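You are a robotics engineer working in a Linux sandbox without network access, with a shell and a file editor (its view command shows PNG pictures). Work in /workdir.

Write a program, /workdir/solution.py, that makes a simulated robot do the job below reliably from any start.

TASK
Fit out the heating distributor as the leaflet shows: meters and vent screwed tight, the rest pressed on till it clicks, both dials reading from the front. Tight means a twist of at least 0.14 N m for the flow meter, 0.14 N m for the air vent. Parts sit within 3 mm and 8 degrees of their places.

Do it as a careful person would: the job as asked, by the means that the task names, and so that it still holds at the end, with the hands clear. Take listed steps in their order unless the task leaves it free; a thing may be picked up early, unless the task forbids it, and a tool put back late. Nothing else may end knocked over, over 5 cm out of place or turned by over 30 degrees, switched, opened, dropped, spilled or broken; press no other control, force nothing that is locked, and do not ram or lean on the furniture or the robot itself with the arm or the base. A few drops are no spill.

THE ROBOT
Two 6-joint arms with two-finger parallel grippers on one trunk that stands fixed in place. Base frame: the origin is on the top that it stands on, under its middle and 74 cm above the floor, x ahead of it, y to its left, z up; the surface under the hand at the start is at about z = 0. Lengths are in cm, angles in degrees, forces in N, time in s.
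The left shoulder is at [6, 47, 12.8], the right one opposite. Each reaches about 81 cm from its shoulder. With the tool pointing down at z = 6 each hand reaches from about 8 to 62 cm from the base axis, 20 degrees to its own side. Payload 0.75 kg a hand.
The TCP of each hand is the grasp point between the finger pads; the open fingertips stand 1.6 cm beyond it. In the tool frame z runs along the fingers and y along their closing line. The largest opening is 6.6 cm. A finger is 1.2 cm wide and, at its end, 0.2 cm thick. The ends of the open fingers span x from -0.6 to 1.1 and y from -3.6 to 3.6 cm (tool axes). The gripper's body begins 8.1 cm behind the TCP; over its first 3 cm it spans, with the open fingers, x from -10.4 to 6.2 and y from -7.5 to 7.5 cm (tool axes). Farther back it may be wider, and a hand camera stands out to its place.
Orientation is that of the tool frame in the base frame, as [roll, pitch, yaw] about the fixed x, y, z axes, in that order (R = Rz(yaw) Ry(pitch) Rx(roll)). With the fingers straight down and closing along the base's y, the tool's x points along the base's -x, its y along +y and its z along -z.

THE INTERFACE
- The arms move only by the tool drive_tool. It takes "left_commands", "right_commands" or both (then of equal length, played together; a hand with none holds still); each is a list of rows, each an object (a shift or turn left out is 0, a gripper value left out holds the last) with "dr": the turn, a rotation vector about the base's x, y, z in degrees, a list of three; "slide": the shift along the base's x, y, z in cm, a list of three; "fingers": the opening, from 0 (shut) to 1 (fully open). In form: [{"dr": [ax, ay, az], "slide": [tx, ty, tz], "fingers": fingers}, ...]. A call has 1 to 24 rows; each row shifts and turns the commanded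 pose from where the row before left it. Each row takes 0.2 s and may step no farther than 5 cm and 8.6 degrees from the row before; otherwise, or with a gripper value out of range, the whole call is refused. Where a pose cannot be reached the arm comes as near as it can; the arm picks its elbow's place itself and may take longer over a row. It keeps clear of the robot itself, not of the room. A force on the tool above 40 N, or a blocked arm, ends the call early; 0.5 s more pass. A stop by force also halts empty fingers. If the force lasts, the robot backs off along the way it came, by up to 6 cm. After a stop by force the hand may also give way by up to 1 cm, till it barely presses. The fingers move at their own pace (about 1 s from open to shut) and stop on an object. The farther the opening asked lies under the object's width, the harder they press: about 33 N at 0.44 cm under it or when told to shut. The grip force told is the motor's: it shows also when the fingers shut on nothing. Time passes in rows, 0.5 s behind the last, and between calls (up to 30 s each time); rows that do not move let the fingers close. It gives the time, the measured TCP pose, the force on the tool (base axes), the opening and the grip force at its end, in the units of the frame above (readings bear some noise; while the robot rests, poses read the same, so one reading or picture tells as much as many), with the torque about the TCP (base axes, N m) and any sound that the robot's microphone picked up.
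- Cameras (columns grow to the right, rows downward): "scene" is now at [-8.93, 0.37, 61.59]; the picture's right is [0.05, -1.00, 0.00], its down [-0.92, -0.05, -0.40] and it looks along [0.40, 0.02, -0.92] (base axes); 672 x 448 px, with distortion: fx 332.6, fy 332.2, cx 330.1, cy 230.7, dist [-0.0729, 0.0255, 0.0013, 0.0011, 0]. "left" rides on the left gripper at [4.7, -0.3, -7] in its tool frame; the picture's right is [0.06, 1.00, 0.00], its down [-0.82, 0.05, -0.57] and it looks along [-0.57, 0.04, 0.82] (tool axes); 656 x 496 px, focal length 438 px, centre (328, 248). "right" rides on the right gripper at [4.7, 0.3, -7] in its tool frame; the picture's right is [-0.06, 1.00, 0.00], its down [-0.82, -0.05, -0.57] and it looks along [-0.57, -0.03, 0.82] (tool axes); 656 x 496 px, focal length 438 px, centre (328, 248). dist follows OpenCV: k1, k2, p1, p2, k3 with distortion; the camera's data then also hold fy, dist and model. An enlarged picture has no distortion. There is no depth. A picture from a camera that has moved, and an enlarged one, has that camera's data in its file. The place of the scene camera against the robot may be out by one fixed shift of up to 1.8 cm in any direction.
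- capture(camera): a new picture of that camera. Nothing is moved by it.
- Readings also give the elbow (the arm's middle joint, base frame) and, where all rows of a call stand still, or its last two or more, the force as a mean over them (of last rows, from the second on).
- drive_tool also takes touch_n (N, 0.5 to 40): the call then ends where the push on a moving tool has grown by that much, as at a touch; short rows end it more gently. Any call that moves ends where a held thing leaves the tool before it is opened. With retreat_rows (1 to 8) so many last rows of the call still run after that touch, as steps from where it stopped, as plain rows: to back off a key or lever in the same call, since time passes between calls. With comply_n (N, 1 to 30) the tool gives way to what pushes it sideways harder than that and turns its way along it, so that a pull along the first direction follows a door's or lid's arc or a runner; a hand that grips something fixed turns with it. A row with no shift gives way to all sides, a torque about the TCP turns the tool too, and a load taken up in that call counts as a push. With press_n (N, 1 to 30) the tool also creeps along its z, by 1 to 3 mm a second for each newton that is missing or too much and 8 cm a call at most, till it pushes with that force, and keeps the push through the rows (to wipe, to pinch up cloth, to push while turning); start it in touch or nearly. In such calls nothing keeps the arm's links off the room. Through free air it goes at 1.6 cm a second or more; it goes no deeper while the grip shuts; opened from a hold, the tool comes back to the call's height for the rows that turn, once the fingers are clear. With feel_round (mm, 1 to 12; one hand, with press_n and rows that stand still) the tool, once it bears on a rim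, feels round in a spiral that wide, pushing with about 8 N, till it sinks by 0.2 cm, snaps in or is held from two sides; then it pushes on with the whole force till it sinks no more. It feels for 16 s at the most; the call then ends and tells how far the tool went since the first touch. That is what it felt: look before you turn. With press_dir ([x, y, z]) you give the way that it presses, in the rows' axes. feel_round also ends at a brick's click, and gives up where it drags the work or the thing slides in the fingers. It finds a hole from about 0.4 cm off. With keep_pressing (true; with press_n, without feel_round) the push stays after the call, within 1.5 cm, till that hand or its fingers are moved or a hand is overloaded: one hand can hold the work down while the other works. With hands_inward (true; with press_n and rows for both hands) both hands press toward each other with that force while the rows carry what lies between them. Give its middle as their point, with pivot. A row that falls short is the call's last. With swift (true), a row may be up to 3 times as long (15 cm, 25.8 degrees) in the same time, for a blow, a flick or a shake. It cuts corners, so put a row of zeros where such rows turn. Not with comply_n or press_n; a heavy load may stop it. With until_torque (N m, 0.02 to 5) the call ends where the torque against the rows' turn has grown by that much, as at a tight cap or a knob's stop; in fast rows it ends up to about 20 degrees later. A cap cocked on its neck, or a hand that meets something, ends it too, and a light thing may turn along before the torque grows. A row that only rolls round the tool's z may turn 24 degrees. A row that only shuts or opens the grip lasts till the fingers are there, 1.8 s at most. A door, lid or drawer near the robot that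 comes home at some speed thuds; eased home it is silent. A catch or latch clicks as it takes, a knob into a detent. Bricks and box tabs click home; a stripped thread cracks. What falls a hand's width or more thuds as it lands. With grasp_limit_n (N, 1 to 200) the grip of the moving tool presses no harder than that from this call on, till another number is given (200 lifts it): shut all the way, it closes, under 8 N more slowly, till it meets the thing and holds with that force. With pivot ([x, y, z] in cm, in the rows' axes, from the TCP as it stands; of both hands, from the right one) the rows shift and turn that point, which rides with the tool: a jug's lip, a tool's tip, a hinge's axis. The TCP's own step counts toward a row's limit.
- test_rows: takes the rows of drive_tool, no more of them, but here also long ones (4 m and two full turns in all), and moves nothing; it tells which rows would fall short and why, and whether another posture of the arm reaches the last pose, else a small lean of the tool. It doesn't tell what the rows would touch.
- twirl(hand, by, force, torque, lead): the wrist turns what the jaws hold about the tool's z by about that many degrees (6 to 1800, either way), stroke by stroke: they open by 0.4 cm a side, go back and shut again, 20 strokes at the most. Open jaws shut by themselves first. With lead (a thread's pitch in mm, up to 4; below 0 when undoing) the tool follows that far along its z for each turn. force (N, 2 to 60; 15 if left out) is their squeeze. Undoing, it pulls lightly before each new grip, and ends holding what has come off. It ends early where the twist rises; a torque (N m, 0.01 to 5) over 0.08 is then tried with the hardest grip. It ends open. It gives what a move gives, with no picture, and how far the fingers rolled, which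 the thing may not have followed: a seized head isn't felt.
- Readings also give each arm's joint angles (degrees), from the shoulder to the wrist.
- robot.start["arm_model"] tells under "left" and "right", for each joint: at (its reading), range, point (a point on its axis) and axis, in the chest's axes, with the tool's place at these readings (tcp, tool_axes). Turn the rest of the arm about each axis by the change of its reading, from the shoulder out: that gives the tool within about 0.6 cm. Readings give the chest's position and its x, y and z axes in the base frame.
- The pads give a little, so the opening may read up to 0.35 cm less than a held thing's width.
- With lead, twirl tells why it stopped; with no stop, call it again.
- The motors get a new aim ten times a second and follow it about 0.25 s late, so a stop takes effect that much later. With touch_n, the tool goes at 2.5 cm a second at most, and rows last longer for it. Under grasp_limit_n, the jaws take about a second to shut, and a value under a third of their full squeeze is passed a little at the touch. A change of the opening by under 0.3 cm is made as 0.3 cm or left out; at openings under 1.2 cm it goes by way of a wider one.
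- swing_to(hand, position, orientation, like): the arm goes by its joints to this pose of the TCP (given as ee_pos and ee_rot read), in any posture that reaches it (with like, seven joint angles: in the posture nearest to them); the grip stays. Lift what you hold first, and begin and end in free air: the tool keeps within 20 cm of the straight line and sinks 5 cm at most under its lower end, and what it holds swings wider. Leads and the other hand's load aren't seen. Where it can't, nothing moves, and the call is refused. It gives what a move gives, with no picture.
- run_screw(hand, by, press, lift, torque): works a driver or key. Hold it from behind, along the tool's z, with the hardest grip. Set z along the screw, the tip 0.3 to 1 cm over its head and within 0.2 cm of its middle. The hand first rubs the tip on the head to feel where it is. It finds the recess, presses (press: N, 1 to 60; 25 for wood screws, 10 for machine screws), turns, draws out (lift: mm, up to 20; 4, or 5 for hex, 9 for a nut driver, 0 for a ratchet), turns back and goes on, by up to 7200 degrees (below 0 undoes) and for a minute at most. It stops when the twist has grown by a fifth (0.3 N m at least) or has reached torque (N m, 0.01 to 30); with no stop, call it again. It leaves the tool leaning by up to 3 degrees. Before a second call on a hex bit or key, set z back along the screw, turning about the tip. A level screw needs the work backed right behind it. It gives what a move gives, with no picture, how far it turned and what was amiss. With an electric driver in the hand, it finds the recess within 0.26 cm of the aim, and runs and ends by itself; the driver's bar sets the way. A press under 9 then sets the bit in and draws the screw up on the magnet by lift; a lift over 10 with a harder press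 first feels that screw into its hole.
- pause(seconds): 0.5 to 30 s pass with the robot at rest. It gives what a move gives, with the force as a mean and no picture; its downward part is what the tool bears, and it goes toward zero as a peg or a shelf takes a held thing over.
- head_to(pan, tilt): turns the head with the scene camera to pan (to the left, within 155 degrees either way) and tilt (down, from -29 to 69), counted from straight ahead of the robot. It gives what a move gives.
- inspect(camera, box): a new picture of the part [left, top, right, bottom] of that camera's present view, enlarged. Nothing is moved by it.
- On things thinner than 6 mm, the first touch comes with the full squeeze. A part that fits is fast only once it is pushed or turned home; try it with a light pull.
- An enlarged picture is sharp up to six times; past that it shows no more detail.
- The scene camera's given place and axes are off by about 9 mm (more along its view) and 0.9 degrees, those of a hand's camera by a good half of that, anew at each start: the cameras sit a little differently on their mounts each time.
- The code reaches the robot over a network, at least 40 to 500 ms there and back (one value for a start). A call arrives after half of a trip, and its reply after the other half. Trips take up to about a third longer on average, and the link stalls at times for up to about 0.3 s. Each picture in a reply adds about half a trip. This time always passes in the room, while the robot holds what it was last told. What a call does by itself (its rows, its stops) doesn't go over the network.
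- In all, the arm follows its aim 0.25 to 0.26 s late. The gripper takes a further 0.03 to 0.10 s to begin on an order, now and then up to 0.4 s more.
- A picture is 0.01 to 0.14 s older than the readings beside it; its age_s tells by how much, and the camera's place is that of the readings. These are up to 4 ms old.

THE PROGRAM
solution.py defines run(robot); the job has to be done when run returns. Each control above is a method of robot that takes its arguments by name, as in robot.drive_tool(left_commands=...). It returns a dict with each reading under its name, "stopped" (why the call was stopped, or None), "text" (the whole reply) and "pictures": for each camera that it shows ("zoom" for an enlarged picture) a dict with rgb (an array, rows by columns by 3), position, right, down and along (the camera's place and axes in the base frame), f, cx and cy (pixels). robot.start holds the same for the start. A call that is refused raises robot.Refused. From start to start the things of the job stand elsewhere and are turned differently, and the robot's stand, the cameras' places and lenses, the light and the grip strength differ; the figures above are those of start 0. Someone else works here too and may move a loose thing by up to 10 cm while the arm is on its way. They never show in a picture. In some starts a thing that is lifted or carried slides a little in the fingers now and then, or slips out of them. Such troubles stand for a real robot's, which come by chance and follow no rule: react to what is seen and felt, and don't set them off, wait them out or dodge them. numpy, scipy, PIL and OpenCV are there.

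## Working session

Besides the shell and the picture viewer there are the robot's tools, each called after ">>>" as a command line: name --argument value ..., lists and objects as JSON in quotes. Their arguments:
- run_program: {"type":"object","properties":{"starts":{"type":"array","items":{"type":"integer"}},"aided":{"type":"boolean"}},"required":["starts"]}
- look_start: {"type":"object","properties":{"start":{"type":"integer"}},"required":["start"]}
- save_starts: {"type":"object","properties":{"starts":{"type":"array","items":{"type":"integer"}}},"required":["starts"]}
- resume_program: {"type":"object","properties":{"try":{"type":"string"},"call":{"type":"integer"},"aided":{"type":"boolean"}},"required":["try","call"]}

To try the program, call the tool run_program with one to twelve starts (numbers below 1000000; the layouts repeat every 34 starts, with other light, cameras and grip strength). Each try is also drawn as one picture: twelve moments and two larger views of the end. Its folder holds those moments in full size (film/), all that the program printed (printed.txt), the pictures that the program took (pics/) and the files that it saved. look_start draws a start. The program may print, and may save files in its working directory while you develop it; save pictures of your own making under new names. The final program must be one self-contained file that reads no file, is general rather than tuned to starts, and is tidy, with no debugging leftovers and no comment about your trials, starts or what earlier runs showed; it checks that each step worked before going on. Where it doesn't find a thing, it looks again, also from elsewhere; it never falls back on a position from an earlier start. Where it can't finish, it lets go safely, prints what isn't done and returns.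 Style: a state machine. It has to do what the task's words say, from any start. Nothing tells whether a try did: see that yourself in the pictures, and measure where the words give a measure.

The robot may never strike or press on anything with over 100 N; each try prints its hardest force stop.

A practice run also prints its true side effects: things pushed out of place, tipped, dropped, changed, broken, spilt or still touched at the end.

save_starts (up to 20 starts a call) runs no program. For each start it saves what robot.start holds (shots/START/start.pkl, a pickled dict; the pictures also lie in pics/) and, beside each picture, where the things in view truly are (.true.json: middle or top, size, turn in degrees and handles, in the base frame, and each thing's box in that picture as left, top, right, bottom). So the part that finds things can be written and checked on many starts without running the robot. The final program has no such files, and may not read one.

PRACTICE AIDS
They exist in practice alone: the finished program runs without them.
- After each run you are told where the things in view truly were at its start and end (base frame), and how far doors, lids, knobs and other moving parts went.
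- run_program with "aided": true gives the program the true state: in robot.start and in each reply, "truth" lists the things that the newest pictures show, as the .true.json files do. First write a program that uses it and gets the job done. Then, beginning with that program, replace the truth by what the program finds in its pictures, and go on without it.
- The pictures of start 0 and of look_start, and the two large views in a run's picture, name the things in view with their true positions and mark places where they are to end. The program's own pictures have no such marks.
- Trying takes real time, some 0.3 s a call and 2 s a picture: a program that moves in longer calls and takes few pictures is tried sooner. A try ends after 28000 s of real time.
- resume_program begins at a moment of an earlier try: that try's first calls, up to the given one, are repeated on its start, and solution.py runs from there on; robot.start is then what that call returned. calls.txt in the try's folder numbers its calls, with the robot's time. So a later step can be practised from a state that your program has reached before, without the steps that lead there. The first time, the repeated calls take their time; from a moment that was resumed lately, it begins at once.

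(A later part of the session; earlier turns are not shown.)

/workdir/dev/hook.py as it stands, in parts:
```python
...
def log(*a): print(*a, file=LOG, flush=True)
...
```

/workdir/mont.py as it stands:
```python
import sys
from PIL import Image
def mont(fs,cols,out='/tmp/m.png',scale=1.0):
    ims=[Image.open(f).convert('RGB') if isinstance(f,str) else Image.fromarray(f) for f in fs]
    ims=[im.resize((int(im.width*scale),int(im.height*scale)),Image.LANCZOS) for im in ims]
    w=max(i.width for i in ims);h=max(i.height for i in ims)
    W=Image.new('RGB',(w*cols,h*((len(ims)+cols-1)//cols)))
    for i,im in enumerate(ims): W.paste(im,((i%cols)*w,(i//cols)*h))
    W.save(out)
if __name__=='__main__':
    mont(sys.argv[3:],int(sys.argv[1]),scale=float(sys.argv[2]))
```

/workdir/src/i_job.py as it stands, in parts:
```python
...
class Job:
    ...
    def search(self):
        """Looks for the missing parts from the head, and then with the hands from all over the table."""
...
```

>>> run_program --starts '[0,1,4,8,9,10,11,12,13,14,15,16]' --aided true

```text
start 0: the program ran to its end; ended at 1612 s after 1079 calls; force stops 0; side effects: none; picture: runs/024_start0/film.png
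truly, at the start (base frame, cm): heating distributor middle [30.1, 6.0, 5.5], turned -91.0 degrees; flow meter middle [41.0, 43.7, 4.8], turned -91.0 degrees; flow meter middle [41.0, 38.1, 4.8], turned -91.0 degrees; flow meter middle [40.9, 32.5, 4.8], turned -91.0 degrees; flow meter middle [41.8, 23.5, 2.4], turned -156.0 degrees; air vent middle [40.2, -32.0, 5.2], turned -91.0 degrees; lock collar middle [34.2, 28.8, 1.9], turned -91.0 degrees; lock collar middle [34.4, 37.7, 1.9], turned -168.0 degrees; lock collar middle [48.7, 33.0, 0.7], turned -121.0 degrees; lock collar middle [26.7, 37.5, 1.9], turned 94.0 degrees; adaptor ring middle [46.0, 40.2, 1.8], turned -30.0 degrees; adaptor ring middle [28.6, 45.9, 1.8], turned -29.0 degrees; adaptor ring middle [22.8, 45.6, 1.8], turned 105.0 degrees; adaptor ring middle [21.8, 29.4, 1.8], turned -26.0 degrees; actuator head middle [42.0, -1.6, 3.2], turned 43.0 degrees; actuator head middle [31.1, -26.1, 3.2], turned -117.0 degrees
truly, at the end (base frame, cm): heating distributor middle [30.1, 5.9, 5.5], turned -91.0 degrees; flow meter middle [33.6, -3.4, 11.2], turned -112.0 degrees; flow meter middle [33.6, 2.1, 11.2], turned -178.0 degrees; flow meter middle [33.7, 7.6, 11.2], turned -111.0 degrees; flow meter middle [33.8, 13.1, 11.2], turned -1.0 degrees; air vent middle [33.5, -8.8, 10.8], turned -127.0 degrees; lock collar middle [33.6, -3.4, 9.7], turned -156.0 degrees; lock collar middle [33.7, 7.6, 9.7], turned 164.0 degrees; lock collar middle [33.6, 2.1, 9.7], turned 132.0 degrees; lock collar middle [33.8, 13.1, 9.7], turned 72.0 degrees; actuator head middle [26.6, 13.2, 10.8], turned -121.0 degrees; actuator head middle [26.5, 7.7, 10.8], turned -130.0 degrees; actuator head middle [26.4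, 2.2, 10.8], turned -40.0 degrees; actuator head middle [26.4, -3.3, 10.8], turned -115.0 degrees; red thermometer middle [33.9, 18.8, 9.5], turned -91.0 degrees; blue thermometer middle [26.7, 18.9, 9.5], turned -92.0 degrees
pick: the fingers didn't close on the flow meter
pick: the fingers didn't close on the flow meter
pick: the fingers didn't close on the flow meter
pick: the fingers didn't close on the flow meter
pick: the fingers didn't close on the flow meter
pick: the fingers didn't close on the flow meter
pick: the fingers didn't close on the flow meter
approach: no way to take hold of this flow meter
approach: no way to take hold of this flow meter
pick: the fingers didn't close on the flow meter
approach: no way to take hold of this flow meter
approach: no way to take hold of this flow meter
The distributor is fitted out.

start 1: the program ran to its end; ended at 2366 s after 1279 calls; force stops 0; side effects: none; picture: runs/024_start1/film.png
truly, at the start (base frame, cm): heating distributor middle [31.5, 5.6, 5.5], turned -90.0 degrees; flow meter middle [42.0, 43.5, 4.8], turned -90.0 degrees; flow meter middle [42.0, 37.9, 4.8], turned -90.0 degrees; flow meter middle [42.0, 32.3, 4.8], turned -90.0 degrees; flow meter middle [42.0, 26.7, 4.8], turned -90.0 degrees; air vent middle [42.0, -32.2, 5.2], turned -90.0 degrees; lock collar middle [34.3, 28.6, 1.9], turned -94.0 degrees; lock collar middle [48.8, 42.9, 1.2], turned -47.0 degrees; lock collar middle [48.8, 30.4, 1.2], turned -18.0 degrees; lock collar middle [35.9, 44.9, 1.9], turned 69.0 degrees; adaptor ring middle [32.4, 34.1, 1.8], turned 13.0 degrees; adaptor ring middle [28.9, 27.3, 1.8], turned 3.0 degrees; adaptor ring middle [12.7, 35.2, 0.6], turned 75.0 degrees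; adaptor ring middle [19.7, 43.1, 1.8], turned -130.0 degrees; actuator head middle [50.3, -10.4, 2.6], turned 30.0 degrees; actuator head middle [53.1, -35.4, 2.0], turned 4.0 degrees
truly, at the end (base frame, cm): heating distributor middle [31.5, 5.7, 5.5], turned -90.0 degrees; flow meter middle [35.1, 1.9, 11.2], turned -175.0 degrees; flow meter middle [35.1, -3.6, 11.2], turned -105.0 degrees; flow meter middle [35.1, 12.9, 11.2], turned -133.0 degrees; flow meter middle [35.1, 7.4, 11.2], turned -108.0 degrees; air vent middle [35.1, -9.0, 10.8], turned -103.0 degrees; lock collar middle [35.1, -3.6, 9.7], turned -172.0 degrees; lock collar middle [35.1, 7.4, 9.7], turned -103.0 degrees; lock collar middle [35.1, 12.9, 9.7], turned -73.0 degrees; lock collar middle [35.1, 1.9, 9.7], turned 114.0 degrees; adaptor ring middle [27.9, 12.9, 8.6], turned 21.0 degrees; actuator head middle [10.9, -9.2, 2.0], turned 122.0 degrees; actuator head middle [27.9, 7.4, 10.8], turned -24.0 degrees; actuator head middle [27.9, 1.9, 10.8], turned -151.0 degrees; actuator head middle [27.9, -3.6, 10.8], turned -176.0 degrees; red thermometer middle [35.1, 18.6, 9.5], turned -89.0 degrees
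approach: no way to take hold of this actuator head
approach: no way to take hold of this actuator head
approach: no way to take hold of this actuator head
approach: no way to take hold of this actuator head
approach: no way to take hold of this actuator head
approach: no way to take hold of this actuator head
approach: no way to take hold of this actuator head
approach: no way to take hold of this actuator head
approach: no way to take hold of this actuator head
approach: no way to take hold of this actuator head
approach: no way to take hold of this actuator head
approach: no way to take hold of this actuator head
carry: stopped in row 5 (right hand): the held thing left the tool; the commanded pose is now the measured one
approach: no way to take hold of this red dial
Not done: actuator head 1

start 4: the program ran to its end; ended at 1462 s after 1031 calls; force stops 0; side effects: none; picture: runs/024_start4/film.png
truly, at the start (base frame, cm): heating distributor middle [32.3, 5.9, 5.5], turned 139.0 degrees; flow meter middle [42.0, 43.5, 4.8], turned -90.0 degrees; flow meter middle [42.0, 37.9, 4.8], turned -90.0 degrees; flow meter middle [42.0, 32.3, 4.8], turned -90.0 degrees; flow meter middle [42.0, 26.7, 4.8], turned -90.0 degrees; air vent middle [42.0, -32.2, 5.2], turned -90.0 degrees; lock collar middle [48.0, 45.7, 1.5], turned -178.0 degrees; lock collar middle [35.3, 35.3, 1.9], turned -90.0 degrees; lock collar middle [29.6, 42.2, 1.9], turned 69.0 degrees; lock collar middle [48.1, 35.6, 1.4], turned 41.0 degrees; adaptor ring middle [28.7, 35.3, 1.8], turned -90.0 degrees; adaptor ring middle [33.5, 27.9, 1.8], turned 83.0 degrees; adaptor ring middle [23.0, 36.2, 1.8], turned -121.0 degrees; adaptor ring middle [3.9, 28.9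, 0.6], turned -14.0 degrees; actuator head middle [51.6, -17.5, 2.0], turned 25.0 degrees; actuator head middle [51.1, -23.0, 2.0], turned 59.0 degrees
truly, at the end (base frame, cm): heating distributor middle [32.2, 6.0, 5.5], turned 139.0 degrees; flow meter middle [35.2, -1.5, 11.2], turned 121.0 degrees; flow meter middle [27.0, 5.8, 11.2], turned -36.0 degrees; flow meter middle [22.8, 9.4, 11.2], turned 152.0 degrees; flow meter middle [31.1, 2.1, 11.2], turned 38.0 degrees; air vent middle [18.8, 13.0, 10.8], turned -35.0 degrees; lock collar middle [27.0, 5.8, 9.7], turned 139.0 degrees; lock collar middle [35.2, -1.5, 9.7], turned 109.0 degrees; lock collar middle [31.1, 2.1, 9.7], turned 27.0 degrees; lock collar middle [22.8, 9.4, 9.7], turned -8.0 degrees; actuator head middle [40.0, 3.9, 10.8], turned 18.0 degrees; actuator head middle [35.9, 7.5, 10.8], turned 91.0 degrees; actuator head middle [31.7, 11.2, 10.8], turned -33.0 degrees; actuator head middle [27.6, 14.8, 10.8], turned 3.0 degrees; red thermometer middle [39.5, -5.3, 9.5], turned 138.0 degrees; blue thermometer middle [44.2, 0.1, 9.5], turned 144.0 degrees
carry: stopped in row 5 (left hand): the held thing left the tool; the commanded pose is now the measured one
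pick: stopped in row 2 (left hand): the held thing left the tool; the commanded pose is now the measured one
pick: the flow meter isn't where it was
pick: the red dial isn't where it was
The distributor is fitted out.

start 8: the program ran to its end; ended at 1420 s after 981 calls; force stops 1, the hardest at 40 N; side effects: none; picture: runs/024_start8/film.png
truly, at the start (base frame, cm): heating distributor middle [31.5, -4.4, 5.5], turned -90.0 degrees; flow meter middle [42.0, 33.5, 4.8], turned -90.0 degrees; flow meter middle [42.0, 27.9, 4.8], turned -90.0 degrees; flow meter middle [42.0, 22.3, 4.8], turned -90.0 degrees; flow meter middle [42.0, 9.5, 2.4], turned -130.0 degrees; air vent middle [42.0, -42.2, 5.2], turned -90.0 degrees; lock collar middle [48.3, 32.6, 1.4], turned 68.0 degrees; lock collar middle [34.3, 18.5, 1.9], turned 157.0 degrees; lock collar middle [34.2, 29.0, 1.9], turned 5.0 degrees; lock collar middle [28.7, 18.5, 1.9], turned -90.0 degrees; adaptor ring middle [28.7, 25.3, 1.8], turned -90.0 degrees; adaptor ring middle [46.8, 25.7, 1.8], turned -117.0 degrees; adaptor ring middle [23.8, 25.6, 1.8], turned -81.0 degrees; adaptor ring middle [6.5, 21.6, 0.6], turned 127.0 degrees; actuator head middle [50.8, -17.4, 2.0], turned 1.0 degrees; actuator head middle [49.8, -29.1, 2.0], turned 79.0 degrees
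truly, at the end (base frame, cm): heating distributor middle [31.5, -4.4, 5.5], turned -90.0 degrees; flow meter middle [35.1, -2.7, 11.2], turned -118.0 degrees; flow meter middle [35.1, -8.2, 11.2], turned -131.0 degrees; flow meter middle [35.1, 2.8, 11.2], turned -106.0 degrees; flow meter middle [35.1, -13.7, 11.2], turned -154.0 degrees; air vent middle [35.1, -19.1, 10.8], turned -53.0 degrees; lock collar middle [35.1, -2.7, 9.7], turned 58.0 degrees; lock collar middle [35.1, -8.2, 9.7], turned 77.0 degrees; lock collar middle [35.1, -13.7, 9.7], turned -107.0 degrees; lock collar middle [35.1, 2.8, 9.7], turned -103.0 degrees; actuator head middle [27.9, 2.8, 10.8], turned 134.0 degrees; actuator head middle [27.9, -2.7, 10.8], turned -86.0 degrees; actuator head middle [27.9, -8.2, 10.8], turned -101.0 degrees; actuator head middle [27.9, -13.7, 10.8], turned -150.0 degrees; red thermometer middle [35.1, 8.5, 9.5], turned -90.0 degrees; blue thermometer middle [27.9, 8.5, 9.5], turned -91.0 degrees
The distributor is fitted out.

start 9: the program ran to its end; ended at 1701 s after 957 calls; force stops 0; side effects: none; picture: runs/024_start9/film.png
truly, at the start (base frame, cm): heating distributor middle [31.5, -4.4, 5.5], turned -90.0 degrees; flow meter middle [42.0, 33.5, 4.8], turned -90.0 degrees; flow meter middle [42.0, 27.9, 4.8], turned -90.0 degrees; flow meter middle [42.0, 22.3, 4.8], turned -90.0 degrees; flow meter middle [42.0, 16.7, 4.8], turned -90.0 degrees; air vent middle [42.0, -42.2, 5.2], turned -90.0 degrees; lock collar middle [36.2, 20.0, 1.9], turned 20.0 degrees; lock collar middle [48.1, 19.1, 1.4], turned 62.0 degrees; lock collar middle [32.0, 26.9, 1.9], turned 59.0 degrees; lock collar middle [28.7,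 18.5, 1.9], turned -90.0 degrees; adaptor ring middle [34.0, 40.0, 0.6], turned -160.0 degrees; adaptor ring middle [28.7, 32.1, 1.8], turned -90.0 degrees; adaptor ring middle [15.7, 24.3, 0.6], turned 100.0 degrees; adaptor ring middle [22.9, 29.5, 1.8], turned 165.0 degrees; actuator head middle [43.8, -4.4, 3.2], turned -33.0 degrees; actuator head middle [35.1, -36.6, 3.2], turned -139.0 degrees
truly, at the end (base frame, cm): heating distributor middle [31.5, -4.4, 5.5], turned -90.0 degrees; flow meter middle [35.1, -13.7, 11.2], turned 23.0 degrees; flow meter middle [35.1, -2.7, 11.2], turned -137.0 degrees; flow meter middle [35.1, -8.2, 11.2], turned -130.0 degrees; flow meter middle [35.1, 2.8, 11.2], turned -105.0 degrees; air vent middle [35.1, -19.1, 10.8], turned -54.0 degrees; lock collar middle [35.1, -13.7, 9.7], turned -58.0 degrees; lock collar middle [35.1, 2.8, 9.7], turned 30.0 degrees; lock collar middle [35.1, -8.2, 9.7], turned -26.0 degrees; lock collar middle [35.1, -2.7, 9.7], turned 9.0 degrees; actuator head middle [27.9, 2.8, 10.8], turned -137.0 degrees; actuator head middle [27.9, -2.7, 10.8], turned -150.0 degrees; actuator head middle [27.9, -8.2, 10.8], turned -153.0 degrees; actuator head middle [27.9, -13.7, 10.8], turned 145.0 degrees; red thermometer middle [35.1, 8.5, 9.5], turned -89.0 degrees; blue thermometer middle [27.9, 8.6, 9.5], turned -92.0 degrees
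The distributor is fitted out.

start 10: the program ran to its end; ended at 1549 s after 1033 calls; force stops 1, the hardest at 40 N; side effects: none; picture: runs/024_start10/film.png
truly, at the start (base frame, cm): heating distributor middle [31.5, -4.4, 5.5], turned -90.0 degrees; flow meter middle [42.0, 33.5, 4.8], turned -90.0 degrees; flow meter middle [42.0, 27.9, 4.8], turned -90.0 degrees; flow meter middle [42.0, 22.3, 4.8], turned -90.0 degrees; flow meter middle [42.9, 10.3, 2.4], turned -170.0 degrees; air vent middle [42.0, -42.2, 5.2], turned -90.0 degrees; lock collar middle [28.9, 29.3, 1.9], turned -177.0 degrees; lock collar middle [35.3, 25.3, 1.9], turned -90.0 degrees; lock collar middle [35.3, 32.1, 1.9], turned -90.0 degrees; lock collar middle [29.9, 17.6, 1.9], turned 110.0 degrees; adaptor ring middle [26.5, 34.6, 1.8], turned -131.0 degrees; adaptor ring middle [47.8, 29.7, 1.5], turned 78.0 degrees; adaptor ring middle [17.9, 27.5, 1.8], turned 9.0 degrees; adaptor ring middle [5.1, 20.0, 0.6], turned 15.0 degrees; actuator head middle [45.6, -13.2, 3.2], turned 75.0 degrees; actuator head middle [34.2, -31.1, 3.2], turned -135.0 degrees
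truly, at the end (base frame, cm): heating distributor middle [31.5, -4.4, 5.5], turned -90.0 degrees; flow meter middle [35.1, -2.7, 11.2], turned 179.0 degrees; flow meter middle [35.1, -8.2, 11.2], turned -131.0 degrees; flow meter middle [35.1, 2.8, 11.2], turned -108.0 degrees; flow meter middle [35.1, -13.7, 11.2], turned -168.0 degrees; air vent middle [35.1, -19.1, 10.8], turned -55.0 degrees; lock collar middle [35.1, -2.7, 9.7], turned -41.0 degrees; lock collar middle [35.1, -13.7, 9.7], turned 177.0 degrees; lock collar middle [35.1, 2.8, 9.7], turned -118.0 degrees; lock collar middle [35.1, -8.2, 9.7], turned 31.0 degrees; actuator head middle [27.9, 2.8, 10.8], turned -119.0 degrees; actuator head middle [27.9, -2.7, 10.8], turned -142.0 degrees; actuator head middle [27.9, -8.2, 10.8], turned -87.0 degrees; actuator head middle [27.9, -13.7, 10.8], turned -128.0 degrees; red thermometer middle [35.1, 8.5, 9.5], turned -91.0 degrees; blue thermometer middle [27.9, 8.5, 9.5], turned -88.0 degrees
The distributor is fitted out.

start 11: the program ran to its end; ended at 1589 s after 1059 calls; force stops 1, the hardest at 40 N; side effects: none; picture: runs/024_start11/film.png
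truly, at the start (base frame, cm): heating distributor middle [31.5, -4.4, 5.5], turned -90.0 degrees; flow meter middle [42.0, 33.5, 4.8], turned -90.0 degrees; flow meter middle [42.0, 27.9, 4.8], turned -90.0 degrees; flow meter middle [42.0, 22.3, 4.8], turned -90.0 degrees; flow meter middle [43.2, 5.5, 2.4], turned 178.0 degrees; air vent middle [42.0, -42.2, 5.2], turned -90.0 degrees; lock collar middle [34.0, 19.0, 1.9], turned 174.0 degrees; lock collar middle [46.5, 30.4, 1.9], turned 10.0 degrees; lock collar middle [31.4, 31.4, 1.9], turned -98.0 degrees; lock collar middle [28.7, 18.5, 1.9], turned -90.0 degrees; adaptor ring middle [26.1, 27.8, 1.8], turned -151.0 degrees; adaptor ring middle [48.1, 35.7, 1.3], turned -7.0 degrees; adaptor ring middle [16.8, 32.4, 1.3], turned 47.0 degrees; adaptor ring middle [18.1, 21.7, 1.8], turned -1.0 degrees; actuator head middle [46.8, -26.3, 3.2], turned -63.0 degrees; actuator head middle [30.7, -31.7, 3.2], turned 159.0 degrees
truly, at the end (base frame, cm): heating distributor middle [31.4, -4.3, 5.5], turned -90.0 degrees; flow meter middle [35.0, -2.6, 11.2], turned -142.0 degrees; flow meter middle [35.0, -8.1, 11.2], turned 137.0 degrees; flow meter middle [34.9, 2.9, 11.2], turned -108.0 degrees; flow meter middle [35.0, -13.6, 11.2], turned 136.0 degrees; air vent middle [35.0, -19.0, 10.8], turned -141.0 degrees; lock collar middle [35.0, -8.1, 9.7], turned 102.0 degrees; lock collar middle [35.0, -13.6, 9.7], turned -113.0 degrees; lock collar middle [34.9, 2.9, 9.7], turned 43.0 degrees; lock collar middle [35.0, -2.6, 9.7], turned 9.0 degrees; actuator head middle [27.7, 2.9, 10.8], turned -95.0 degrees; actuator head middle [27.8, -2.6, 10.8], turned 142.0 degrees; actuator head middle [27.8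, -8.1, 10.8], turned -147.0 degrees; actuator head middle [27.8, -13.6, 10.8], turned -167.0 degrees; red thermometer middle [34.9, 8.6, 9.5], turned -89.0 degrees; blue thermometer middle [27.7, 8.6, 9.5], turned -89.0 degrees
press_on_top: stopped in row 1 (right hand): the force on the tool passed its limit at 40 N (the readings are from after the stop); the commanded pose is now the measured one
carry: stopped in row 6 (right hand): the held thing left the tool; the commanded pose is now the measured one
pick: stopped in row 2 (right hand): the held thing left the tool; the commanded pose is now the measured one
The distributor is fitted out.

start 12: the program ran to its end; ended at 1549 s after 1045 calls; force stops 0; side effects: none; picture: runs/024_start12/film.png
truly, at the start (base frame, cm): heating distributor middle [36.1, -3.5, 5.5], turned -91.0 degrees; flow meter middle [42.0, 33.5, 4.8], turned -90.0 degrees; flow meter middle [42.0, 27.9, 4.8], turned -90.0 degrees; flow meter middle [42.0, 22.3, 4.8], turned -90.0 degrees; flow meter middle [42.0, 16.7, 4.8], turned -90.0 degrees; lock collar middle [35.8, 21.9, 1.9], turned 145.0 degrees; lock collar middle [47.9, 21.3, 1.5], turned -136.0 degrees; lock collar middle [48.2, 27.7, 1.4], turned -92.0 degrees; lock collar middle [28.7, 18.5, 1.9], turned -90.0 degrees; adaptor ring middle [36.7, 35.0, 1.8], turned -89.0 degrees; adaptor ring middle [29.1, 24.0, 1.8], turned 5.0 degrees; adaptor ring middle [21.3, 35.0, 1.8], turned 119.0 degrees; adaptor ring middle [16.3, 21.1, 1.1], turned -157.0 degrees; actuator head middle [50.6, -23.6, 2.0], turned 0.0 degrees; actuator head middle [26.3, -44.4, 3.2], turned 84.0 degrees; actuator head middle [24.5, -32.3, 3.2], turned -153.0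 degrees
truly, at the end (base frame, cm): heating distributor middle [36.1, -3.5, 5.5], turned -91.0 degrees; flow meter middle [39.8, 3.6, 11.2], turned 21.0 degrees; flow meter middle [39.7, -1.9, 11.2], turned -143.0 degrees; flow meter middle [39.6, -7.4, 11.2], turned -179.0 degrees; flow meter middle [39.6, -12.9, 11.2], turned -154.0 degrees; air vent middle [39.5, -18.3, 10.8], turned -53.0 degrees; lock collar middle [39.6, -12.9, 9.7], turned 92.0 degrees; lock collar middle [39.7, -1.9, 9.7], turned -152.0 degrees; lock collar middle [39.8, 3.6, 9.7], turned -143.0 degrees; lock collar middle [39.6, -7.4, 9.7], turned -133.0 degrees; actuator head middle [32.6, 3.7, 10.8], turned 107.0 degrees; actuator head middle [32.5, -1.8, 10.8], turned -175.0 degrees; actuator head middle [32.4, -7.3, 10.8], turned -136.0 degrees; actuator head middle [32.4, -12.8, 10.8], turned 13.0 degrees; red thermometer middle [39.8, 9.3, 9.5], turned -91.0 degrees; blue thermometer middle [32.6, 9.4, 9.5], turned -94.0 degrees
The distributor is fitted out.

start 13: the program ran to its end; ended at 1866 s after 1007 calls; force stops 1, the hardest at 40 N; side effects: none; picture: runs/024_start13/film.png
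truly, at the start (base frame, cm): heating distributor middle [31.5, -4.4, 5.5], turned -90.0 degrees; flow meter middle [42.0, 33.5, 4.8], turned -90.0 degrees; flow meter middle [42.0, 27.9, 4.8], turned -90.0 degrees; flow meter middle [42.0, 22.3, 4.8], turned -90.0 degrees; flow meter middle [42.0, 16.7, 4.8], turned -90.0 degrees; air vent middle [42.0, -42.2, 5.2], turned -90.0 degrees; lock collar middle [48.1, 21.2, 1.4], turned 123.0 degrees; lock collar middle [48.3, 31.5, 1.4], turned 44.0 degrees; lock collar middle [35.8, 20.8, 1.9], turned 2.0 degrees; lock collar middle [28.2, 24.0, 1.9], turned 43.0 degrees; adaptor ring middle [30.1, 31.8, 1.8], turned -100.0 degrees; adaptor ring middle [35.9, 27.1, 1.8], turned -24.0 degrees; adaptor ring middle [20.1, 19.6, 1.8], turned -15.0 degrees; adaptor ring middle [23.8, 33.5, 1.8], turned -113.0 degrees; actuator head middle [45.2, -19.1, 3.2], turned 44.0 degrees; actuator head middle [35.8, -38.0, 3.2], turned -178.0 degrees
truly, at the end (base frame, cm): heating distributor middle [31.5, -4.4, 5.5], turned -90.0 degrees; flow meter middle [35.1, -13.7, 11.2], turned 10.0 degrees; flow meter middle [35.1, 2.8, 11.2], turned -118.0 degrees; flow meter middle [35.1, -2.7, 11.2], turned 147.0 degrees; flow meter middle [35.1, -8.2, 11.2], turned -115.0 degrees; air vent middle [35.1, -19.1, 10.8], turned -52.0 degrees; lock collar middle [35.1, 2.8, 9.7], turned 60.0 degrees; lock collar middle [35.1, -2.7, 9.7], turned 40.0 degrees; lock collar middle [35.1, -8.2, 9.7], turned -74.0 degrees; lock collar middle [35.1, -13.7, 9.7], turned -37.0 degrees; actuator head middle [27.9, 2.8, 10.8], turned -161.0 degrees; actuator head middle [27.9, -2.7, 10.8], turned -157.0 degrees; actuator head middle [27.9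, -8.2, 10.8], turned -112.0 degrees; actuator head middle [27.9, -13.7, 10.8], turned -159.0 degrees; red thermometer middle [35.1, 8.5, 9.5], turned -92.0 degrees; blue thermometer middle [27.9, 8.5, 9.5], turned -92.0 degrees
pick: the lock collar isn't where it was
The distributor is fitted out.

start 14: the program ran to its end; ended at 1639 s after 929 calls; force stops 0; side effects: none; picture: runs/024_start14/film.png
truly, at the start (base frame, cm): heating distributor middle [31.5, -4.4, 5.5], turned -90.0 degrees; flow meter middle [38.8, 43.0, 1.2], turned -74.0 degrees; flow meter middle [42.0, 27.9, 4.8], turned -90.0 degrees; flow meter middle [42.0, 22.3, 4.8], turned -90.0 degrees; flow meter middle [42.0, 13.1, 2.4], turned 66.0 degrees; air vent middle [42.0, -42.2, 5.2], turned -90.0 degrees; lock collar middle [34.3, 19.4, 1.9], turned 151.0 degrees; lock collar middle [48.0, 18.5, 1.5], turned 43.0 degrees; lock collar middle [27.0, 33.8, 1.9], turned -45.0 degrees; lock collar middle [28.7, 18.5, 1.9], turned -90.0 degrees; adaptor ring middle [27.2, 27.8, 1.8], turned -111.0 degrees; adaptor ring middle [47.9, 25.6, 1.4], turned 113.0 degrees; adaptor ring middle [12.4, 21.2, 0.6], turned 133.0 degrees; adaptor ring middle [20.4, 30.4, 1.8], turned -127.0 degrees; actuator head middle [45.2, -8.7, 3.2], turned -6.0 degrees; actuator head middle [35.5, -43.7, 3.2], turned 150.0 degrees
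truly, at the end (base frame, cm): heating distributor middle [31.5, -4.4, 5.5], turned -90.0 degrees; flow meter middle [35.1, 2.8, 11.2], turned 50.0 degrees; flow meter middle [35.1, -8.2, 11.2], turned -126.0 degrees; flow meter middle [35.1, -13.7, 11.2], turned 0.0 degrees; flow meter middle [35.1, -2.7, 11.2], turned 14.0 degrees; air vent middle [35.1, -19.1, 10.8], turned -53.0 degrees; lock collar middle [35.1, -13.7, 9.7], turned 66.0 degrees; lock collar middle [35.1, 2.8, 9.7], turned 6.0 degrees; lock collar middle [35.1, -8.2, 9.7], turned -147.0 degrees; lock collar middle [35.1, -2.7, 9.7], turned -5.0 degrees; actuator head middle [27.9, 2.8, 10.8], turned -146.0 degrees; actuator head middle [27.9, -2.7, 10.8], turned -123.0 degrees; actuator head middle [27.9, -8.2, 10.8], turned -160.0 degrees; actuator head middle [27.9, -13.7, 10.8], turned -97.0 degrees; red thermometer middle [35.1, 8.5, 9.5], turned -92.0 degrees; blue thermometer middle [27.9, 8.5, 9.5], turned -90.0 degrees
The distributor is fitted out.

start 15: the program ran to its end; ended at 1515 s after 1045 calls; force stops 1, the hardest at 40 N; side effects: none; picture: runs/024_start15/film.png
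truly, at the start (base frame, cm): heating distributor middle [31.5, -4.4, 5.5], turned -90.0 degrees; flow meter middle [42.0, 33.5, 4.8], turned -90.0 degrees; flow meter middle [42.0, 27.9, 4.8], turned -90.0 degrees; flow meter middle [42.0, 22.3, 4.8], turned -90.0 degrees; flow meter middle [43.4, 12.3, 2.4], turned -33.0 degrees; air vent middle [42.0, -42.2, 5.2], turned -90.0 degrees; lock collar middle [34.7, 21.1, 1.9], turned 119.0 degrees; lock collar middle [48.0, 31.4, 1.5], turned 21.0 degrees; lock collar middle [29.9, 31.0, 1.9], turned -64.0 degrees; lock collar middle [28.7, 20.3, 1.9], turned -120.0 degrees; adaptor ring middle [28.7, 25.3, 1.8], turned -90.0 degrees; adaptor ring middle [47.9, 23.5, 1.4], turned 44.0 degrees; adaptor ring middle [18.2, 31.6, 1.8], turned 6.0 degrees; adaptor ring middle [2.7, 21.8, 0.6], turned -113.0 degrees; actuator head middle [43.1, -12.4, 3.2], turned 143.0 degrees; actuator head middle [36.5, -43.7, 3.2], turned 136.0 degrees
truly, at the end (base frame, cm): heating distributor middle [31.5, -4.5, 5.5], turned -90.0 degrees; flow meter middle [35.1, -2.8, 11.2], turned -142.0 degrees; flow meter middle [35.1, -13.8, 11.2], turned 23.0 degrees; flow meter middle [35.1, -8.3, 11.2], turned -109.0 degrees; flow meter middle [35.1, 2.7, 11.2], turned -167.0 degrees; air vent middle [35.1, -19.2, 10.8], turned -57.0 degrees; lock collar middle [35.1, -13.8, 9.7], turned -21.0 degrees; lock collar middle [35.1, -2.8, 9.7], turned 7.0 degrees; lock collar middle [35.1, -8.3, 9.7], turned -146.0 degrees; lock collar middle [35.1, 2.7, 9.7], turned -133.0 degrees; actuator head middle [27.9, 2.7, 10.8], turned -162.0 degrees; actuator head middle [27.9, -2.8, 10.8], turned -171.0 degrees; actuator head middle [27.9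, -8.3, 10.8], turned -61.0 degrees; actuator head middle [27.9, -13.8, 10.8], turned -166.0 degrees; red thermometer middle [35.1, 8.4, 9.5], turned -95.0 degrees; blue thermometer middle [27.9, 8.4, 9.5], turned -93.0 degrees
pick: the lock collar isn't where it was
The distributor is fitted out.

start 16: the program ran to its end; ended at 1816 s after 995 calls; force stops 1, the hardest at 40 N; side effects: none; picture: runs/024_start16/film.png
truly, at the start (base frame, cm): heating distributor middle [31.5, -4.4, 5.5], turned -90.0 degrees; flow meter middle [42.2, 40.6, 1.7], turned -27.0 degrees; flow meter middle [42.0, 27.9, 4.8], turned -90.0 degrees; flow meter middle [42.0, 22.3, 4.8], turned -90.0 degrees; flow meter middle [42.0, 16.7, 4.8], turned -90.0 degrees; air vent middle [42.0, -42.2, 5.2], turned -90.0 degrees; lock collar middle [36.4, 22.1, 1.9], turned 10.0 degrees; lock collar middle [48.0, 21.3, 1.5], turned 114.0 degrees; lock collar middle [47.8, 31.7, 1.6], turned -27.0 degrees; lock collar middle [33.8, 29.8, 1.9], turned 153.0 degrees; adaptor ring middle [28.7, 25.3, 1.8], turned -90.0 degrees; adaptor ring middle [28.7, 19.7, 1.8], turned -2.0 degrees; adaptor ring middle [11.7, 21.1, 0.6], turned -32.0 degrees; adaptor ring middle [17.8, 33.9, 1.8], turned 9.0 degrees; actuator head middle [45.9, -18.9, 3.2], turned 35.0 degrees; actuator head middle [32.3, -36.7, 3.2], turned -170.0 degrees
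truly, at the end (base frame, cm): heating distributor middle [31.5, -4.6, 5.5], turned -91.0 degrees; flow meter middle [35.2, 2.6, 11.2], turned -171.0 degrees; flow meter middle [35.0, -13.9, 11.2], turned 11.0 degrees; flow meter middle [35.1, -8.4, 11.2], turned -107.0 degrees; flow meter middle [35.2, -2.9, 11.2], turned -166.0 degrees; air vent middle [35.0, -19.3, 10.8], turned -60.0 degrees; lock collar middle [35.1, -8.4, 9.7], turned -80.0 degrees; lock collar middle [35.2, -2.9, 9.7], turned 113.0 degrees; lock collar middle [35.2, 2.6, 9.7], turned -80.0 degrees; lock collar middle [35.0, -13.9, 9.7], turned 55.0 degrees; actuator head middle [28.0, 2.6, 10.8], turned -149.0 degrees; actuator head middle [28.0, -2.9, 10.8], turned -148.0 degrees; actuator head middle [27.9, -8.4, 10.8], turned -66.0 degrees; actuator head middle [27.8, -13.9, 10.8], turned -151.0 degrees; red thermometer middle [35.3, 8.3, 9.5], turned -90.0 degrees; blue thermometer middle [28.1, 8.3, 9.5], turned -92.0 degrees
screw: stopped in row 5 (right hand): the force on the tool passed its limit at 40 N (the readings are from after the stop); the commanded pose is now the measured one
The distributor is fitted out.
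```

```bash
cd /workdir && cp -r src /tmp/src_run24; W=150 ./S 24 1 | awk '/actuator/{f=1} f' | cut -c1-150 | awk 'NR<=22 || (NR>=60 && NR<=75)'
```

```text
APPROACH #652 t1180 ('actuator head', 0) left sb0.0 at [52.87 -36.58 1.97] tilt 90 cost 4.7 right slant 35 elbow 74
CARRY #662 t1198 ('actuator head', 0) right sb0.0
PERCH #665 t1208 ('actuator head', 0) right sb0.0 at [28.63 12.9 13.87] tilt 2 cost 3.9 right slant 60 elbow 80
PRESS_ON_TOP #679 t1224 ('actuator head', 0) right sb0.0 at [28.23 12.53 10.8] tilt 1 cost 0.3 left slant 0 elbow 95
APPROACH #695 t1252 ('actuator head', 1) left sb0.0 at [28.36 12.73 10.93] tilt 0 cost 0.1 left slant 0 elbow 95
DRAW_OFF #699 t1257 ('actuator head', 1) left sb0.0
CARRY #708 t1268 ('actuator head', 1) left sb0.0
PERCH #710 t1271 ('actuator head', 1) left sb0.0 at [28.33 7.22 14.32] tilt 0 cost 0.0 left slant 0 elbow 82
PRESS #717 t1278 ('actuator head', 1) left sb0.0
 #719 drive_tool heard: snap
APPROACH #722 t1284 ('actuator head', 0) left sb1.5 at [50.64 -11.49 2.51] tilt 180 cost 14.3 right slant 50 elbow 93
CARRY #735 t1311 ('actuator head', 0) right sb1.5
SET_DOWN #738 t1322 ('actuator head', 0) right sb1.5 at [10.8 -8.92 5.07] tilt 89 cost 10.2 right slant 50 elbow 129
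APPROACH #744 t1330 ('actuator head', 0) right sb2.1 at [11.2 -9.34 1.92] tilt 90 cost 4.9 left slant 35 elbow 69
MISHAP #756 approach no way to take hold of this actuator head
RECOVER #756 t1368 ('actuator head', 0) left sb3.1
APPROACH #758 t1372 ('actuator head', 0) left sb3.1 at [10.25 -9.4 2.23] tilt 89 cost 6.5 right slant 49 elbow 129
MISHAP #769 approach no way to take hold of this actuator head
RECOVER #769 t1409 ('actuator head', 0) right sb4.1
 survey scene [0, 0, 0, 0, 3, 1, 1] missing [0, 0, 0, 0, 0, 0, 0]
APPROACH #780 t1419 ('actuator head', 0) right sb4.1 at [10.96 -9.14 2.07] tilt 90 cost 5.9 left slant 35 elbow 70
MISHAP #791 approach no way to take hold of this actuator head
 survey scene [0, 0, 0, 0, 3, 1, 1] missing [0, 0, 0, 0, 0, 0, 0]
APPROACH #1010 t1939 ('actuator head', 2) left sb0.0 at [20.36 -18.62 3.2] tilt 90 cost 5.3 right slant 30 elbow 110
CARRY #1021 t1960 ('actuator head', 2) right sb0.0
PERCH #1024 t1970 ('actuator head', 2) right sb0.0 at [28.38 1.99 13.85] tilt 2 cost 4.5 right slant 64 elbow 107
PRESS_ON_TOP #1037 t1986 ('actuator head', 2) right sb0.0 at [28.25 1.53 10.83] tilt 1 cost 0.6 left slant 5 elbow 71
APPROACH #1053 t2015 ('actuator head', 3) left sb0.0 at [28.16 1.74 10.91] tilt 1 cost 1.0 right slant 5 elbow 60
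DRAW_OFF #1058 t2028 ('actuator head', 3) right sb0.0
CARRY #1069 t2042 ('actuator head', 3) right sb0.0
PERCH #1071 t2045 ('actuator head', 3) right sb0.0 at [27.93 -3.8 13.74] tilt 0 cost 0.2 right slant 6 elbow 78
PRESS #1077 t2051 ('actuator head', 3) right sb0.0
 #1079 drive_tool heard: snap
APPROACH #1082 t2057 ('actuator head', 2) right sb1.5 at [19.64 -32.68 3.19] tilt 91 cost 6.4 right slant 46 elbow 141
CARRY #1091 t2073 ('actuator head', 2) right sb1.5
 #1092 drive_tool stopped in row 5 (right hand): the held thing left the tool; the commanded pose is now the measured one
MISHAP #1092 carry stopped in row 5 (right hand): the held thing left the tool; the commanded pose is now the measured one
RECOVER #1092 t2076 ('actuator head', 2) right sb2.5
```

```bash
cd /workdir && W=140 ./L 24 1 742 770 | grep -v survey | cut -c1-125; ls runs/024_start1/v07[4-7]* | tr '\n' ' '; python3 mont.py 3 0.6 $(ls runs/024_start1/v07[4-7]*.jpg | head -6)
```

```text
 spot #744 True sup 0.62 agr 0.91 shr 1.00 n2 moved [0.26 -0.41 -0.1] 0 tilt 90 TRUE [-0.11 0.03 0.08] tilt 90 yaw 122.0 z [-
CHOOSE #744 t1330 cpu61 ('actuator head', 0) right sb2.1
APPROACH #744 t1330 cpu62 ('actuator head', 0) right sb2.1 at [11.2 -9.34 1.92] tilt 90 cost 4.9 left slant 35 open 5.1 elbow
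 spot #748 True sup 0.75 agr 0.55 shr 1.00 n2 moved [-0.94 -0.04 0.31] 179 tilt 90 TRUE [0.82 0.07 -0.23] tilt 90 yaw 122.0 z
 spot #752 True sup 0.53 agr 0.86 shr 0.96 n2 moved [0.62 -0.19 -0.28] 176 tilt 87 TRUE [0.19 0.18 0.05] tilt 90 yaw 122.0 z 
 spot #756 True sup 0.75 agr 0.58 shr 0.99 n2 moved [-0.63 0.17 0.28] 176 tilt 89 TRUE [0.82 0. -0.23] tilt 90 yaw 122.0 z [-
MISHAP #756 approach no way to take hold of this actuator head
RECOVER #756 t1368 cpu63 ('actuator head', 0) left sb3.1
CHOOSE #758 t1372 cpu63 ('actuator head', 0) left sb3.1
APPROACH #758 t1372 cpu63 ('actuator head', 0) left sb3.1 at [10.25 -9.4 2.23] tilt 89 cost 6.5 right slant 49 open 5.1 elbow
 spot #761 True sup 0.56 agr 0.87 shr 0.88 n2 moved [0.49 -0.25 -0.27] 176 tilt 87 TRUE [0.3 0.25 0.03] tilt 90 yaw 122.0 z [
 spot #765 True sup 0.74 agr 0.54 shr 1.00 n2 moved [-0.5 0.25 0.32] 176 tilt 89 TRUE [0.81 -0.01 -0.28] tilt 90 yaw 122.0 z 
 spot #769 True sup 0.55 agr 0.86 shr 0.92 n2 moved [0.55 -0.29 -0.39] 176 tilt 87 TRUE [0.24 0.24 0.1] tilt 90 yaw 122.0 z [
MISHAP #769 approach no way to take hold of this actuator head
RECOVER #769 t1409 cpu64 ('actuator head', 0) right sb4.1
 D 0.71 1290 [-0.05 0.47 0.09 0.1 -0.08 0.11]
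runs/024_start1/v0744.jpg runs/024_start1/v0748.jpg runs/024_start1/v0752.jpg runs/024_start1/v0756.jpg runs/024_start1/v0761.jpg runs/024_start1/v0765.jpg runs/024_start1/v0769.jpg 
```

View /tmp/m.png

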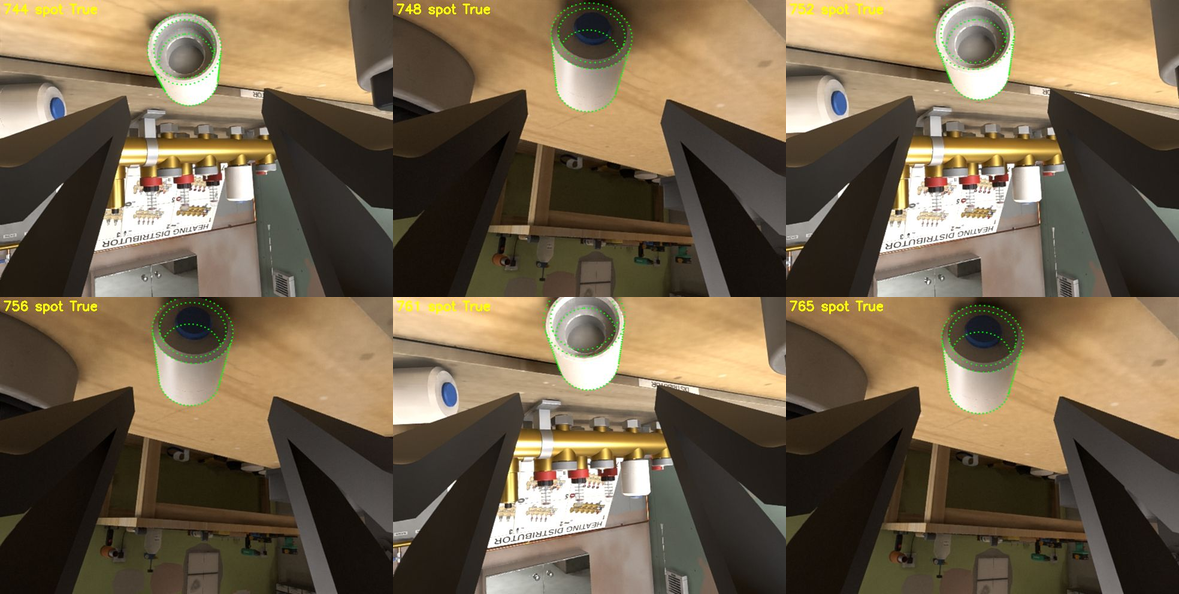

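```bash
cd /workdir && W=175 ./L 24 0 | awk '/MISHAP/{n++} n<3' | tail -22 | grep -vE "^(CHOOSE|COME)" | sed -E 's/ cpu[0-9]+//' | cut -c1-165; ls runs/024_start0/pics | head -3
```

```text
 shut #258 tool moved [-0.04 -0.04 0.] F [1.1, -1.1, -0.1] T [-0.04, -0.31, 0.02] w 1.25/33
MISHAP #258 pick the fingers didn't close on the flow meter
 spot #261 True sup 0.69 agr 0.96 shr 1.00 n2 moved [0.03 0. 0.11] 1 tilt 90 TRUE [-0.11 0.22 -0.12] tilt 90 yaw -76.0 z [0.9, 3.9]
APPROACH #261 t462 ('flow meter', 0) left sb1.0 at [41.64 22.66 2.52] tilt 90 cost 12.6 left slant 11 open 3.2 elbow 91
 spot #264 True sup 0.70 agr 0.96 shr 0.54 n2 moved [0.02 -0.02 -0.01] 0 tilt 89 TRUE [-0.12 0.26 -0.11] tilt 90 yaw -76.0 z [0.9, 3.9]
PICK #264 t470 ('flow meter', 0) left sb1.0 at [41.65 22.64 2.51] tilt 89 cost 12.4 left slant 11 open 3.2 elbow 90
 spot #266 True sup 0.71 agr 0.91 shr 0.61 n1 moved [-0.01 0.01 -0.01] 0 tilt 90 TRUE [-0.07 0.27 -0.11] tilt 90 yaw -76.0 z [0.9, 3.9]
 settle 1 [-0.07 -0.05 0.05]
 shut #270 tool moved [-0.02 -0.01 -0.01] F [-2.2, 0.7, -0.1] T [-0.19, -0.27, -0.04] w 1.25/33
MISHAP #270 pick the fingers didn't close on the flow meter
 spot #273 True sup 0.72 agr 0.94 shr 0.54 n2 moved [-0.01 0.04 0.06] 0 tilt 90 TRUE [-0.1 0.21 -0.16] tilt 90 yaw -76.0 z [0.9, 3.9]
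APPROACH #273 t479 ('flow meter', 0) left sb2.0 at [41.64 22.69 2.56] tilt 90 cost 12.9 left slant 0 open 3.0 elbow 94
 spot #275 True sup 0.69 agr 0.84 shr 1.00 n2 moved [-0.07 0.01 -0.15] 0 tilt 90 TRUE [-0.05 0.21 -0.02] tilt 90 yaw -76.0 z [0.9, 3.9]
 spot #277 True sup 0.71 agr 0.97 shr 0.49 n2 moved [0.02 0.01 0.06] 1 tilt 89 TRUE [-0.09 0.22 -0.07] tilt 90 yaw -76.0 z [0.9, 3.9]
PICK #277 t484 ('flow meter', 0) left sb2.0 at [41.59 22.71 2.47] tilt 89 cost 13.4 left slant 12 open 3.2 elbow 90
 spot #279 True sup 0.72 agr 0.90 shr 0.57 n1 moved [0.06 -0.03 0.07] 1 tilt 90 TRUE [-0.07 0.24 -0.14] tilt 90 yaw -76.0 z [0.9, 3.9]
 settle 0 [-0.01 0.06 -0.06]
 shut #282 tool moved [0. 0.02 -0.07] F [-0.2, 0.1, -0.6] T [-0.1, -0.29, -0.02] w 1.25/33
000_left.json
000_left.png
000_right.json
```

```bash
cd /workdir && for s in 0 1 4 8 9 10 11 12 13 14 15 16; do echo "== $s $(grep -c 'hold .* False' runs/024_start$s/log.txt) holdF; $(ls runs/024_start$s | grep -c '^d.*hold') holddump; search $(grep -c ^SEARCH runs/024_start$s/log.txt) lost $(grep -c ^LOST runs/024_start$s/log.txt) put $(grep -c ^PUT runs/024_start$s/log.txt) draw $(grep -c ^DRAW runs/024_start$s/log.txt) pop $(grep -c 'pop' runs/024_start$s/log.txt) maxsb $(grep -o 'sb[0-9.]*' runs/024_start$s/log.txt | cut -c3- | sort -n | tail -1)"; grep -E "(spot|hold) #[0-9]+ False" runs/024_start$s/log.txt | cut -c1-52 | head -4 | tr -s ' ' | tr '\n' ';'; echo; done | grep -v '^$'
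```

```text
== 0 0 holdF; 31 holddump; search 0 lost 0 put 0 draw 1 pop 0 maxsb 12.6
== 1 0 holdF; 37 holddump; search 0 lost 1 put 0 draw 2 pop 0 maxsb 14.1
== 4 3 holdF; 30 holddump; search 2 lost 4 put 1 draw 0 pop 0 maxsb 4.3
 hold #62 False sup 0.51 agr 0.48 shr 0.86 n6 move; hold #64 False sup 0.52 agr 0.54 shr 0.87 n6 move; hold #66 False sup 0.54 agr 0.48 shr 0.87 n6 move; spot #219 False sup 0.34 agr 0.88 shr 1.00 n1 mov;
== 8 1 holdF; 25 holddump; search 1 lost 0 put 1 draw 1 pop 0 maxsb 2.1
 hold #700 False sup 0.32 agr 0.68 shr 0.94 n6 mov;
== 9 0 holdF; 16 holddump; search 1 lost 0 put 0 draw 1 pop 0 maxsb 1.5
== 10 0 holdF; 34 holddump; search 1 lost 0 put 0 draw 1 pop 0 maxsb 1.5
== 11 0 holdF; 29 holddump; search 0 lost 2 put 0 draw 1 pop 0 maxsb 1.7
== 12 0 holdF; 36 holddump; search 0 lost 0 put 0 draw 0 pop 0 maxsb 2.1
== 13 0 holdF; 26 holddump; search 0 lost 1 put 0 draw 1 pop 0 maxsb 2.3
 spot #387 False sup 0.04 agr 0.00 shr 1.00 n1 mov; spot #391 False sup 0.08 agr 0.00 shr 1.00 n1 mov;
== 14 0 holdF; 35 holddump; search 0 lost 1 put 0 draw 0 pop 0 maxsb 1.5
 spot #171 False sup 0.17 agr 0.31 shr 1.00 n1 mov;
== 15 0 holdF; 27 holddump; search 0 lost 1 put 1 draw 1 pop 0 maxsb 3.3
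 spot #405 False sup 0.10 agr 0.25 shr 1.00 n1 mov; spot #409 False sup 0.03 agr 0.00 shr 1.00 n1 mov;
== 16 0 holdF; 41 holddump; search 0 lost 0 put 0 draw 1 pop 0 maxsb 1.5
```

```bash
cd /workdir && cat > dev/holds.py <<'EOF'
import re,sys,glob,numpy as np
for f in sorted(glob.glob('/workdir/runs/%03d_start*/log.txt'%int(sys.argv[1]))):
    kind=''
    for l in open(f):
        m=re.search(r"^[A-Z_]+ #.*\('([a-z ]+)'",l)
        if m: kind=m[1].split()[-1]+' '+l.split()[0][:5]
        m=re.search(r'hold #(\d+) (\w+) sup (\S+) agr (\S+) shr \S+ n(\d) moved \[(.*?)\] turn (\S+) grip \[(.*?)\] w (\S+)( +TRUE \[(.*?)\])?',l)
        if m:
            mv=np.array(m[6].split(),float); tr=np.array(m[11].split(),float) if m[11] else np.zeros(3)
            if np.linalg.norm(mv)>0.45 or float(m[7])>7 or np.linalg.norm(tr)>0.6 or m[2]=='False': print(f.split('start')[1].split('/')[0],m[1],kind,m[2][0],m[3],m[4],'n'+m[5],mv.round(1),m[7],tr.round(1) if m[11] else '')
EOF
python3 dev/holds.py 24 | tr -s ' ' | head -40; python3 mont.py 4 0.5 runs/024_start4/v0062.jpg runs/024_start4/v0066.jpg runs/024_start8/v0700.jpg runs/024_start4/v0219.jpg
```

```text
0 435 meter PICK T 0.68 0.83 n6 [-0.1 0. 0.2] 10.8 [-0. 0.3 -0. ]
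1 320 vent PICK T 0.62 0.88 n6 [ 0. -0. -0.] 0.4 [-0.6 -0. -0.1]
1 662 head PICK T 0.74 0.89 n1 [-0. 0. 0.1] 0.5 [-0.7 -0.2 -0.2]
1 1069 head DRAW_ T 0.70 0.71 n1 [0.1 0. 0.5] 0.4 
10 848 head PERCH T 0.77 0.56 n1 [-0.1 -0. 0.1] 7.6 
11 513 collar PERCH T 0.85 0.95 n6 [-0. -0. -0.3] 21.4 [-0. 0. -0.]
11 665 ring PICK T 0.73 0.91 n1 [-0. 0. -0.] 0.7 [-0.8 0.2 -0.1]
11 727 ring PICK T 0.77 0.96 n1 [0. 0. 0.] 1.2 [-0.6 -0.1 0. ]
11 955 head PERCH T 0.85 0.11 n1 [-0.1 -0. 0.1] 7.8 
12 588 collar PICK T 0.60 0.99 n6 [-0. -0. -0.] 1.7 [-0.6 0.2 -0.2]
12 643 ring PERCH T 0.79 0.80 n1 [-0. 0. -0.] 9.3 [ 0. -0. -0.1]
12 693 ring PERCH T 0.77 0.73 n6 [-0. -0. -0.1] 17.4 [-0.1 0.1 -0.2]
13 661 ring PERCH T 0.76 0.71 n6 [-0. 0. -0.1] 18.0 [-0.1 0.2 -0.1]
14 181 meter PICK T 0.61 0.83 n6 [-0. 0. 0.2] 17.6 [-0. 0.1 0. ]
15 429 collar PICK T 0.76 1.00 n6 [ 0.1 0. -0. ] 35.9 [-0. 0. -0.]
15 683 ring PERCH T 0.78 0.77 n6 [-0. -0. -0.] 9.2 [ 0. 0.1 -0.1]
16 271 meter RECOV T 0.64 0.81 n6 [-1.4 -0. -0. ] 3.2 [ 0. 0. -0.7]
4 62 meter RECOV F 0.51 0.48 n6 [0. 0. 0.] 0.0 
4 64 meter RECOV F 0.52 0.54 n6 [0. 0. 0.] 0.0 
4 66 meter CARRY F 0.54 0.48 n6 [0. 0. 0.] 0.0 
8 700 head CARRY F 0.32 0.68 n6 [0. 0. 0.] 0.0 [ 0.1 0.1 -0. ]
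```

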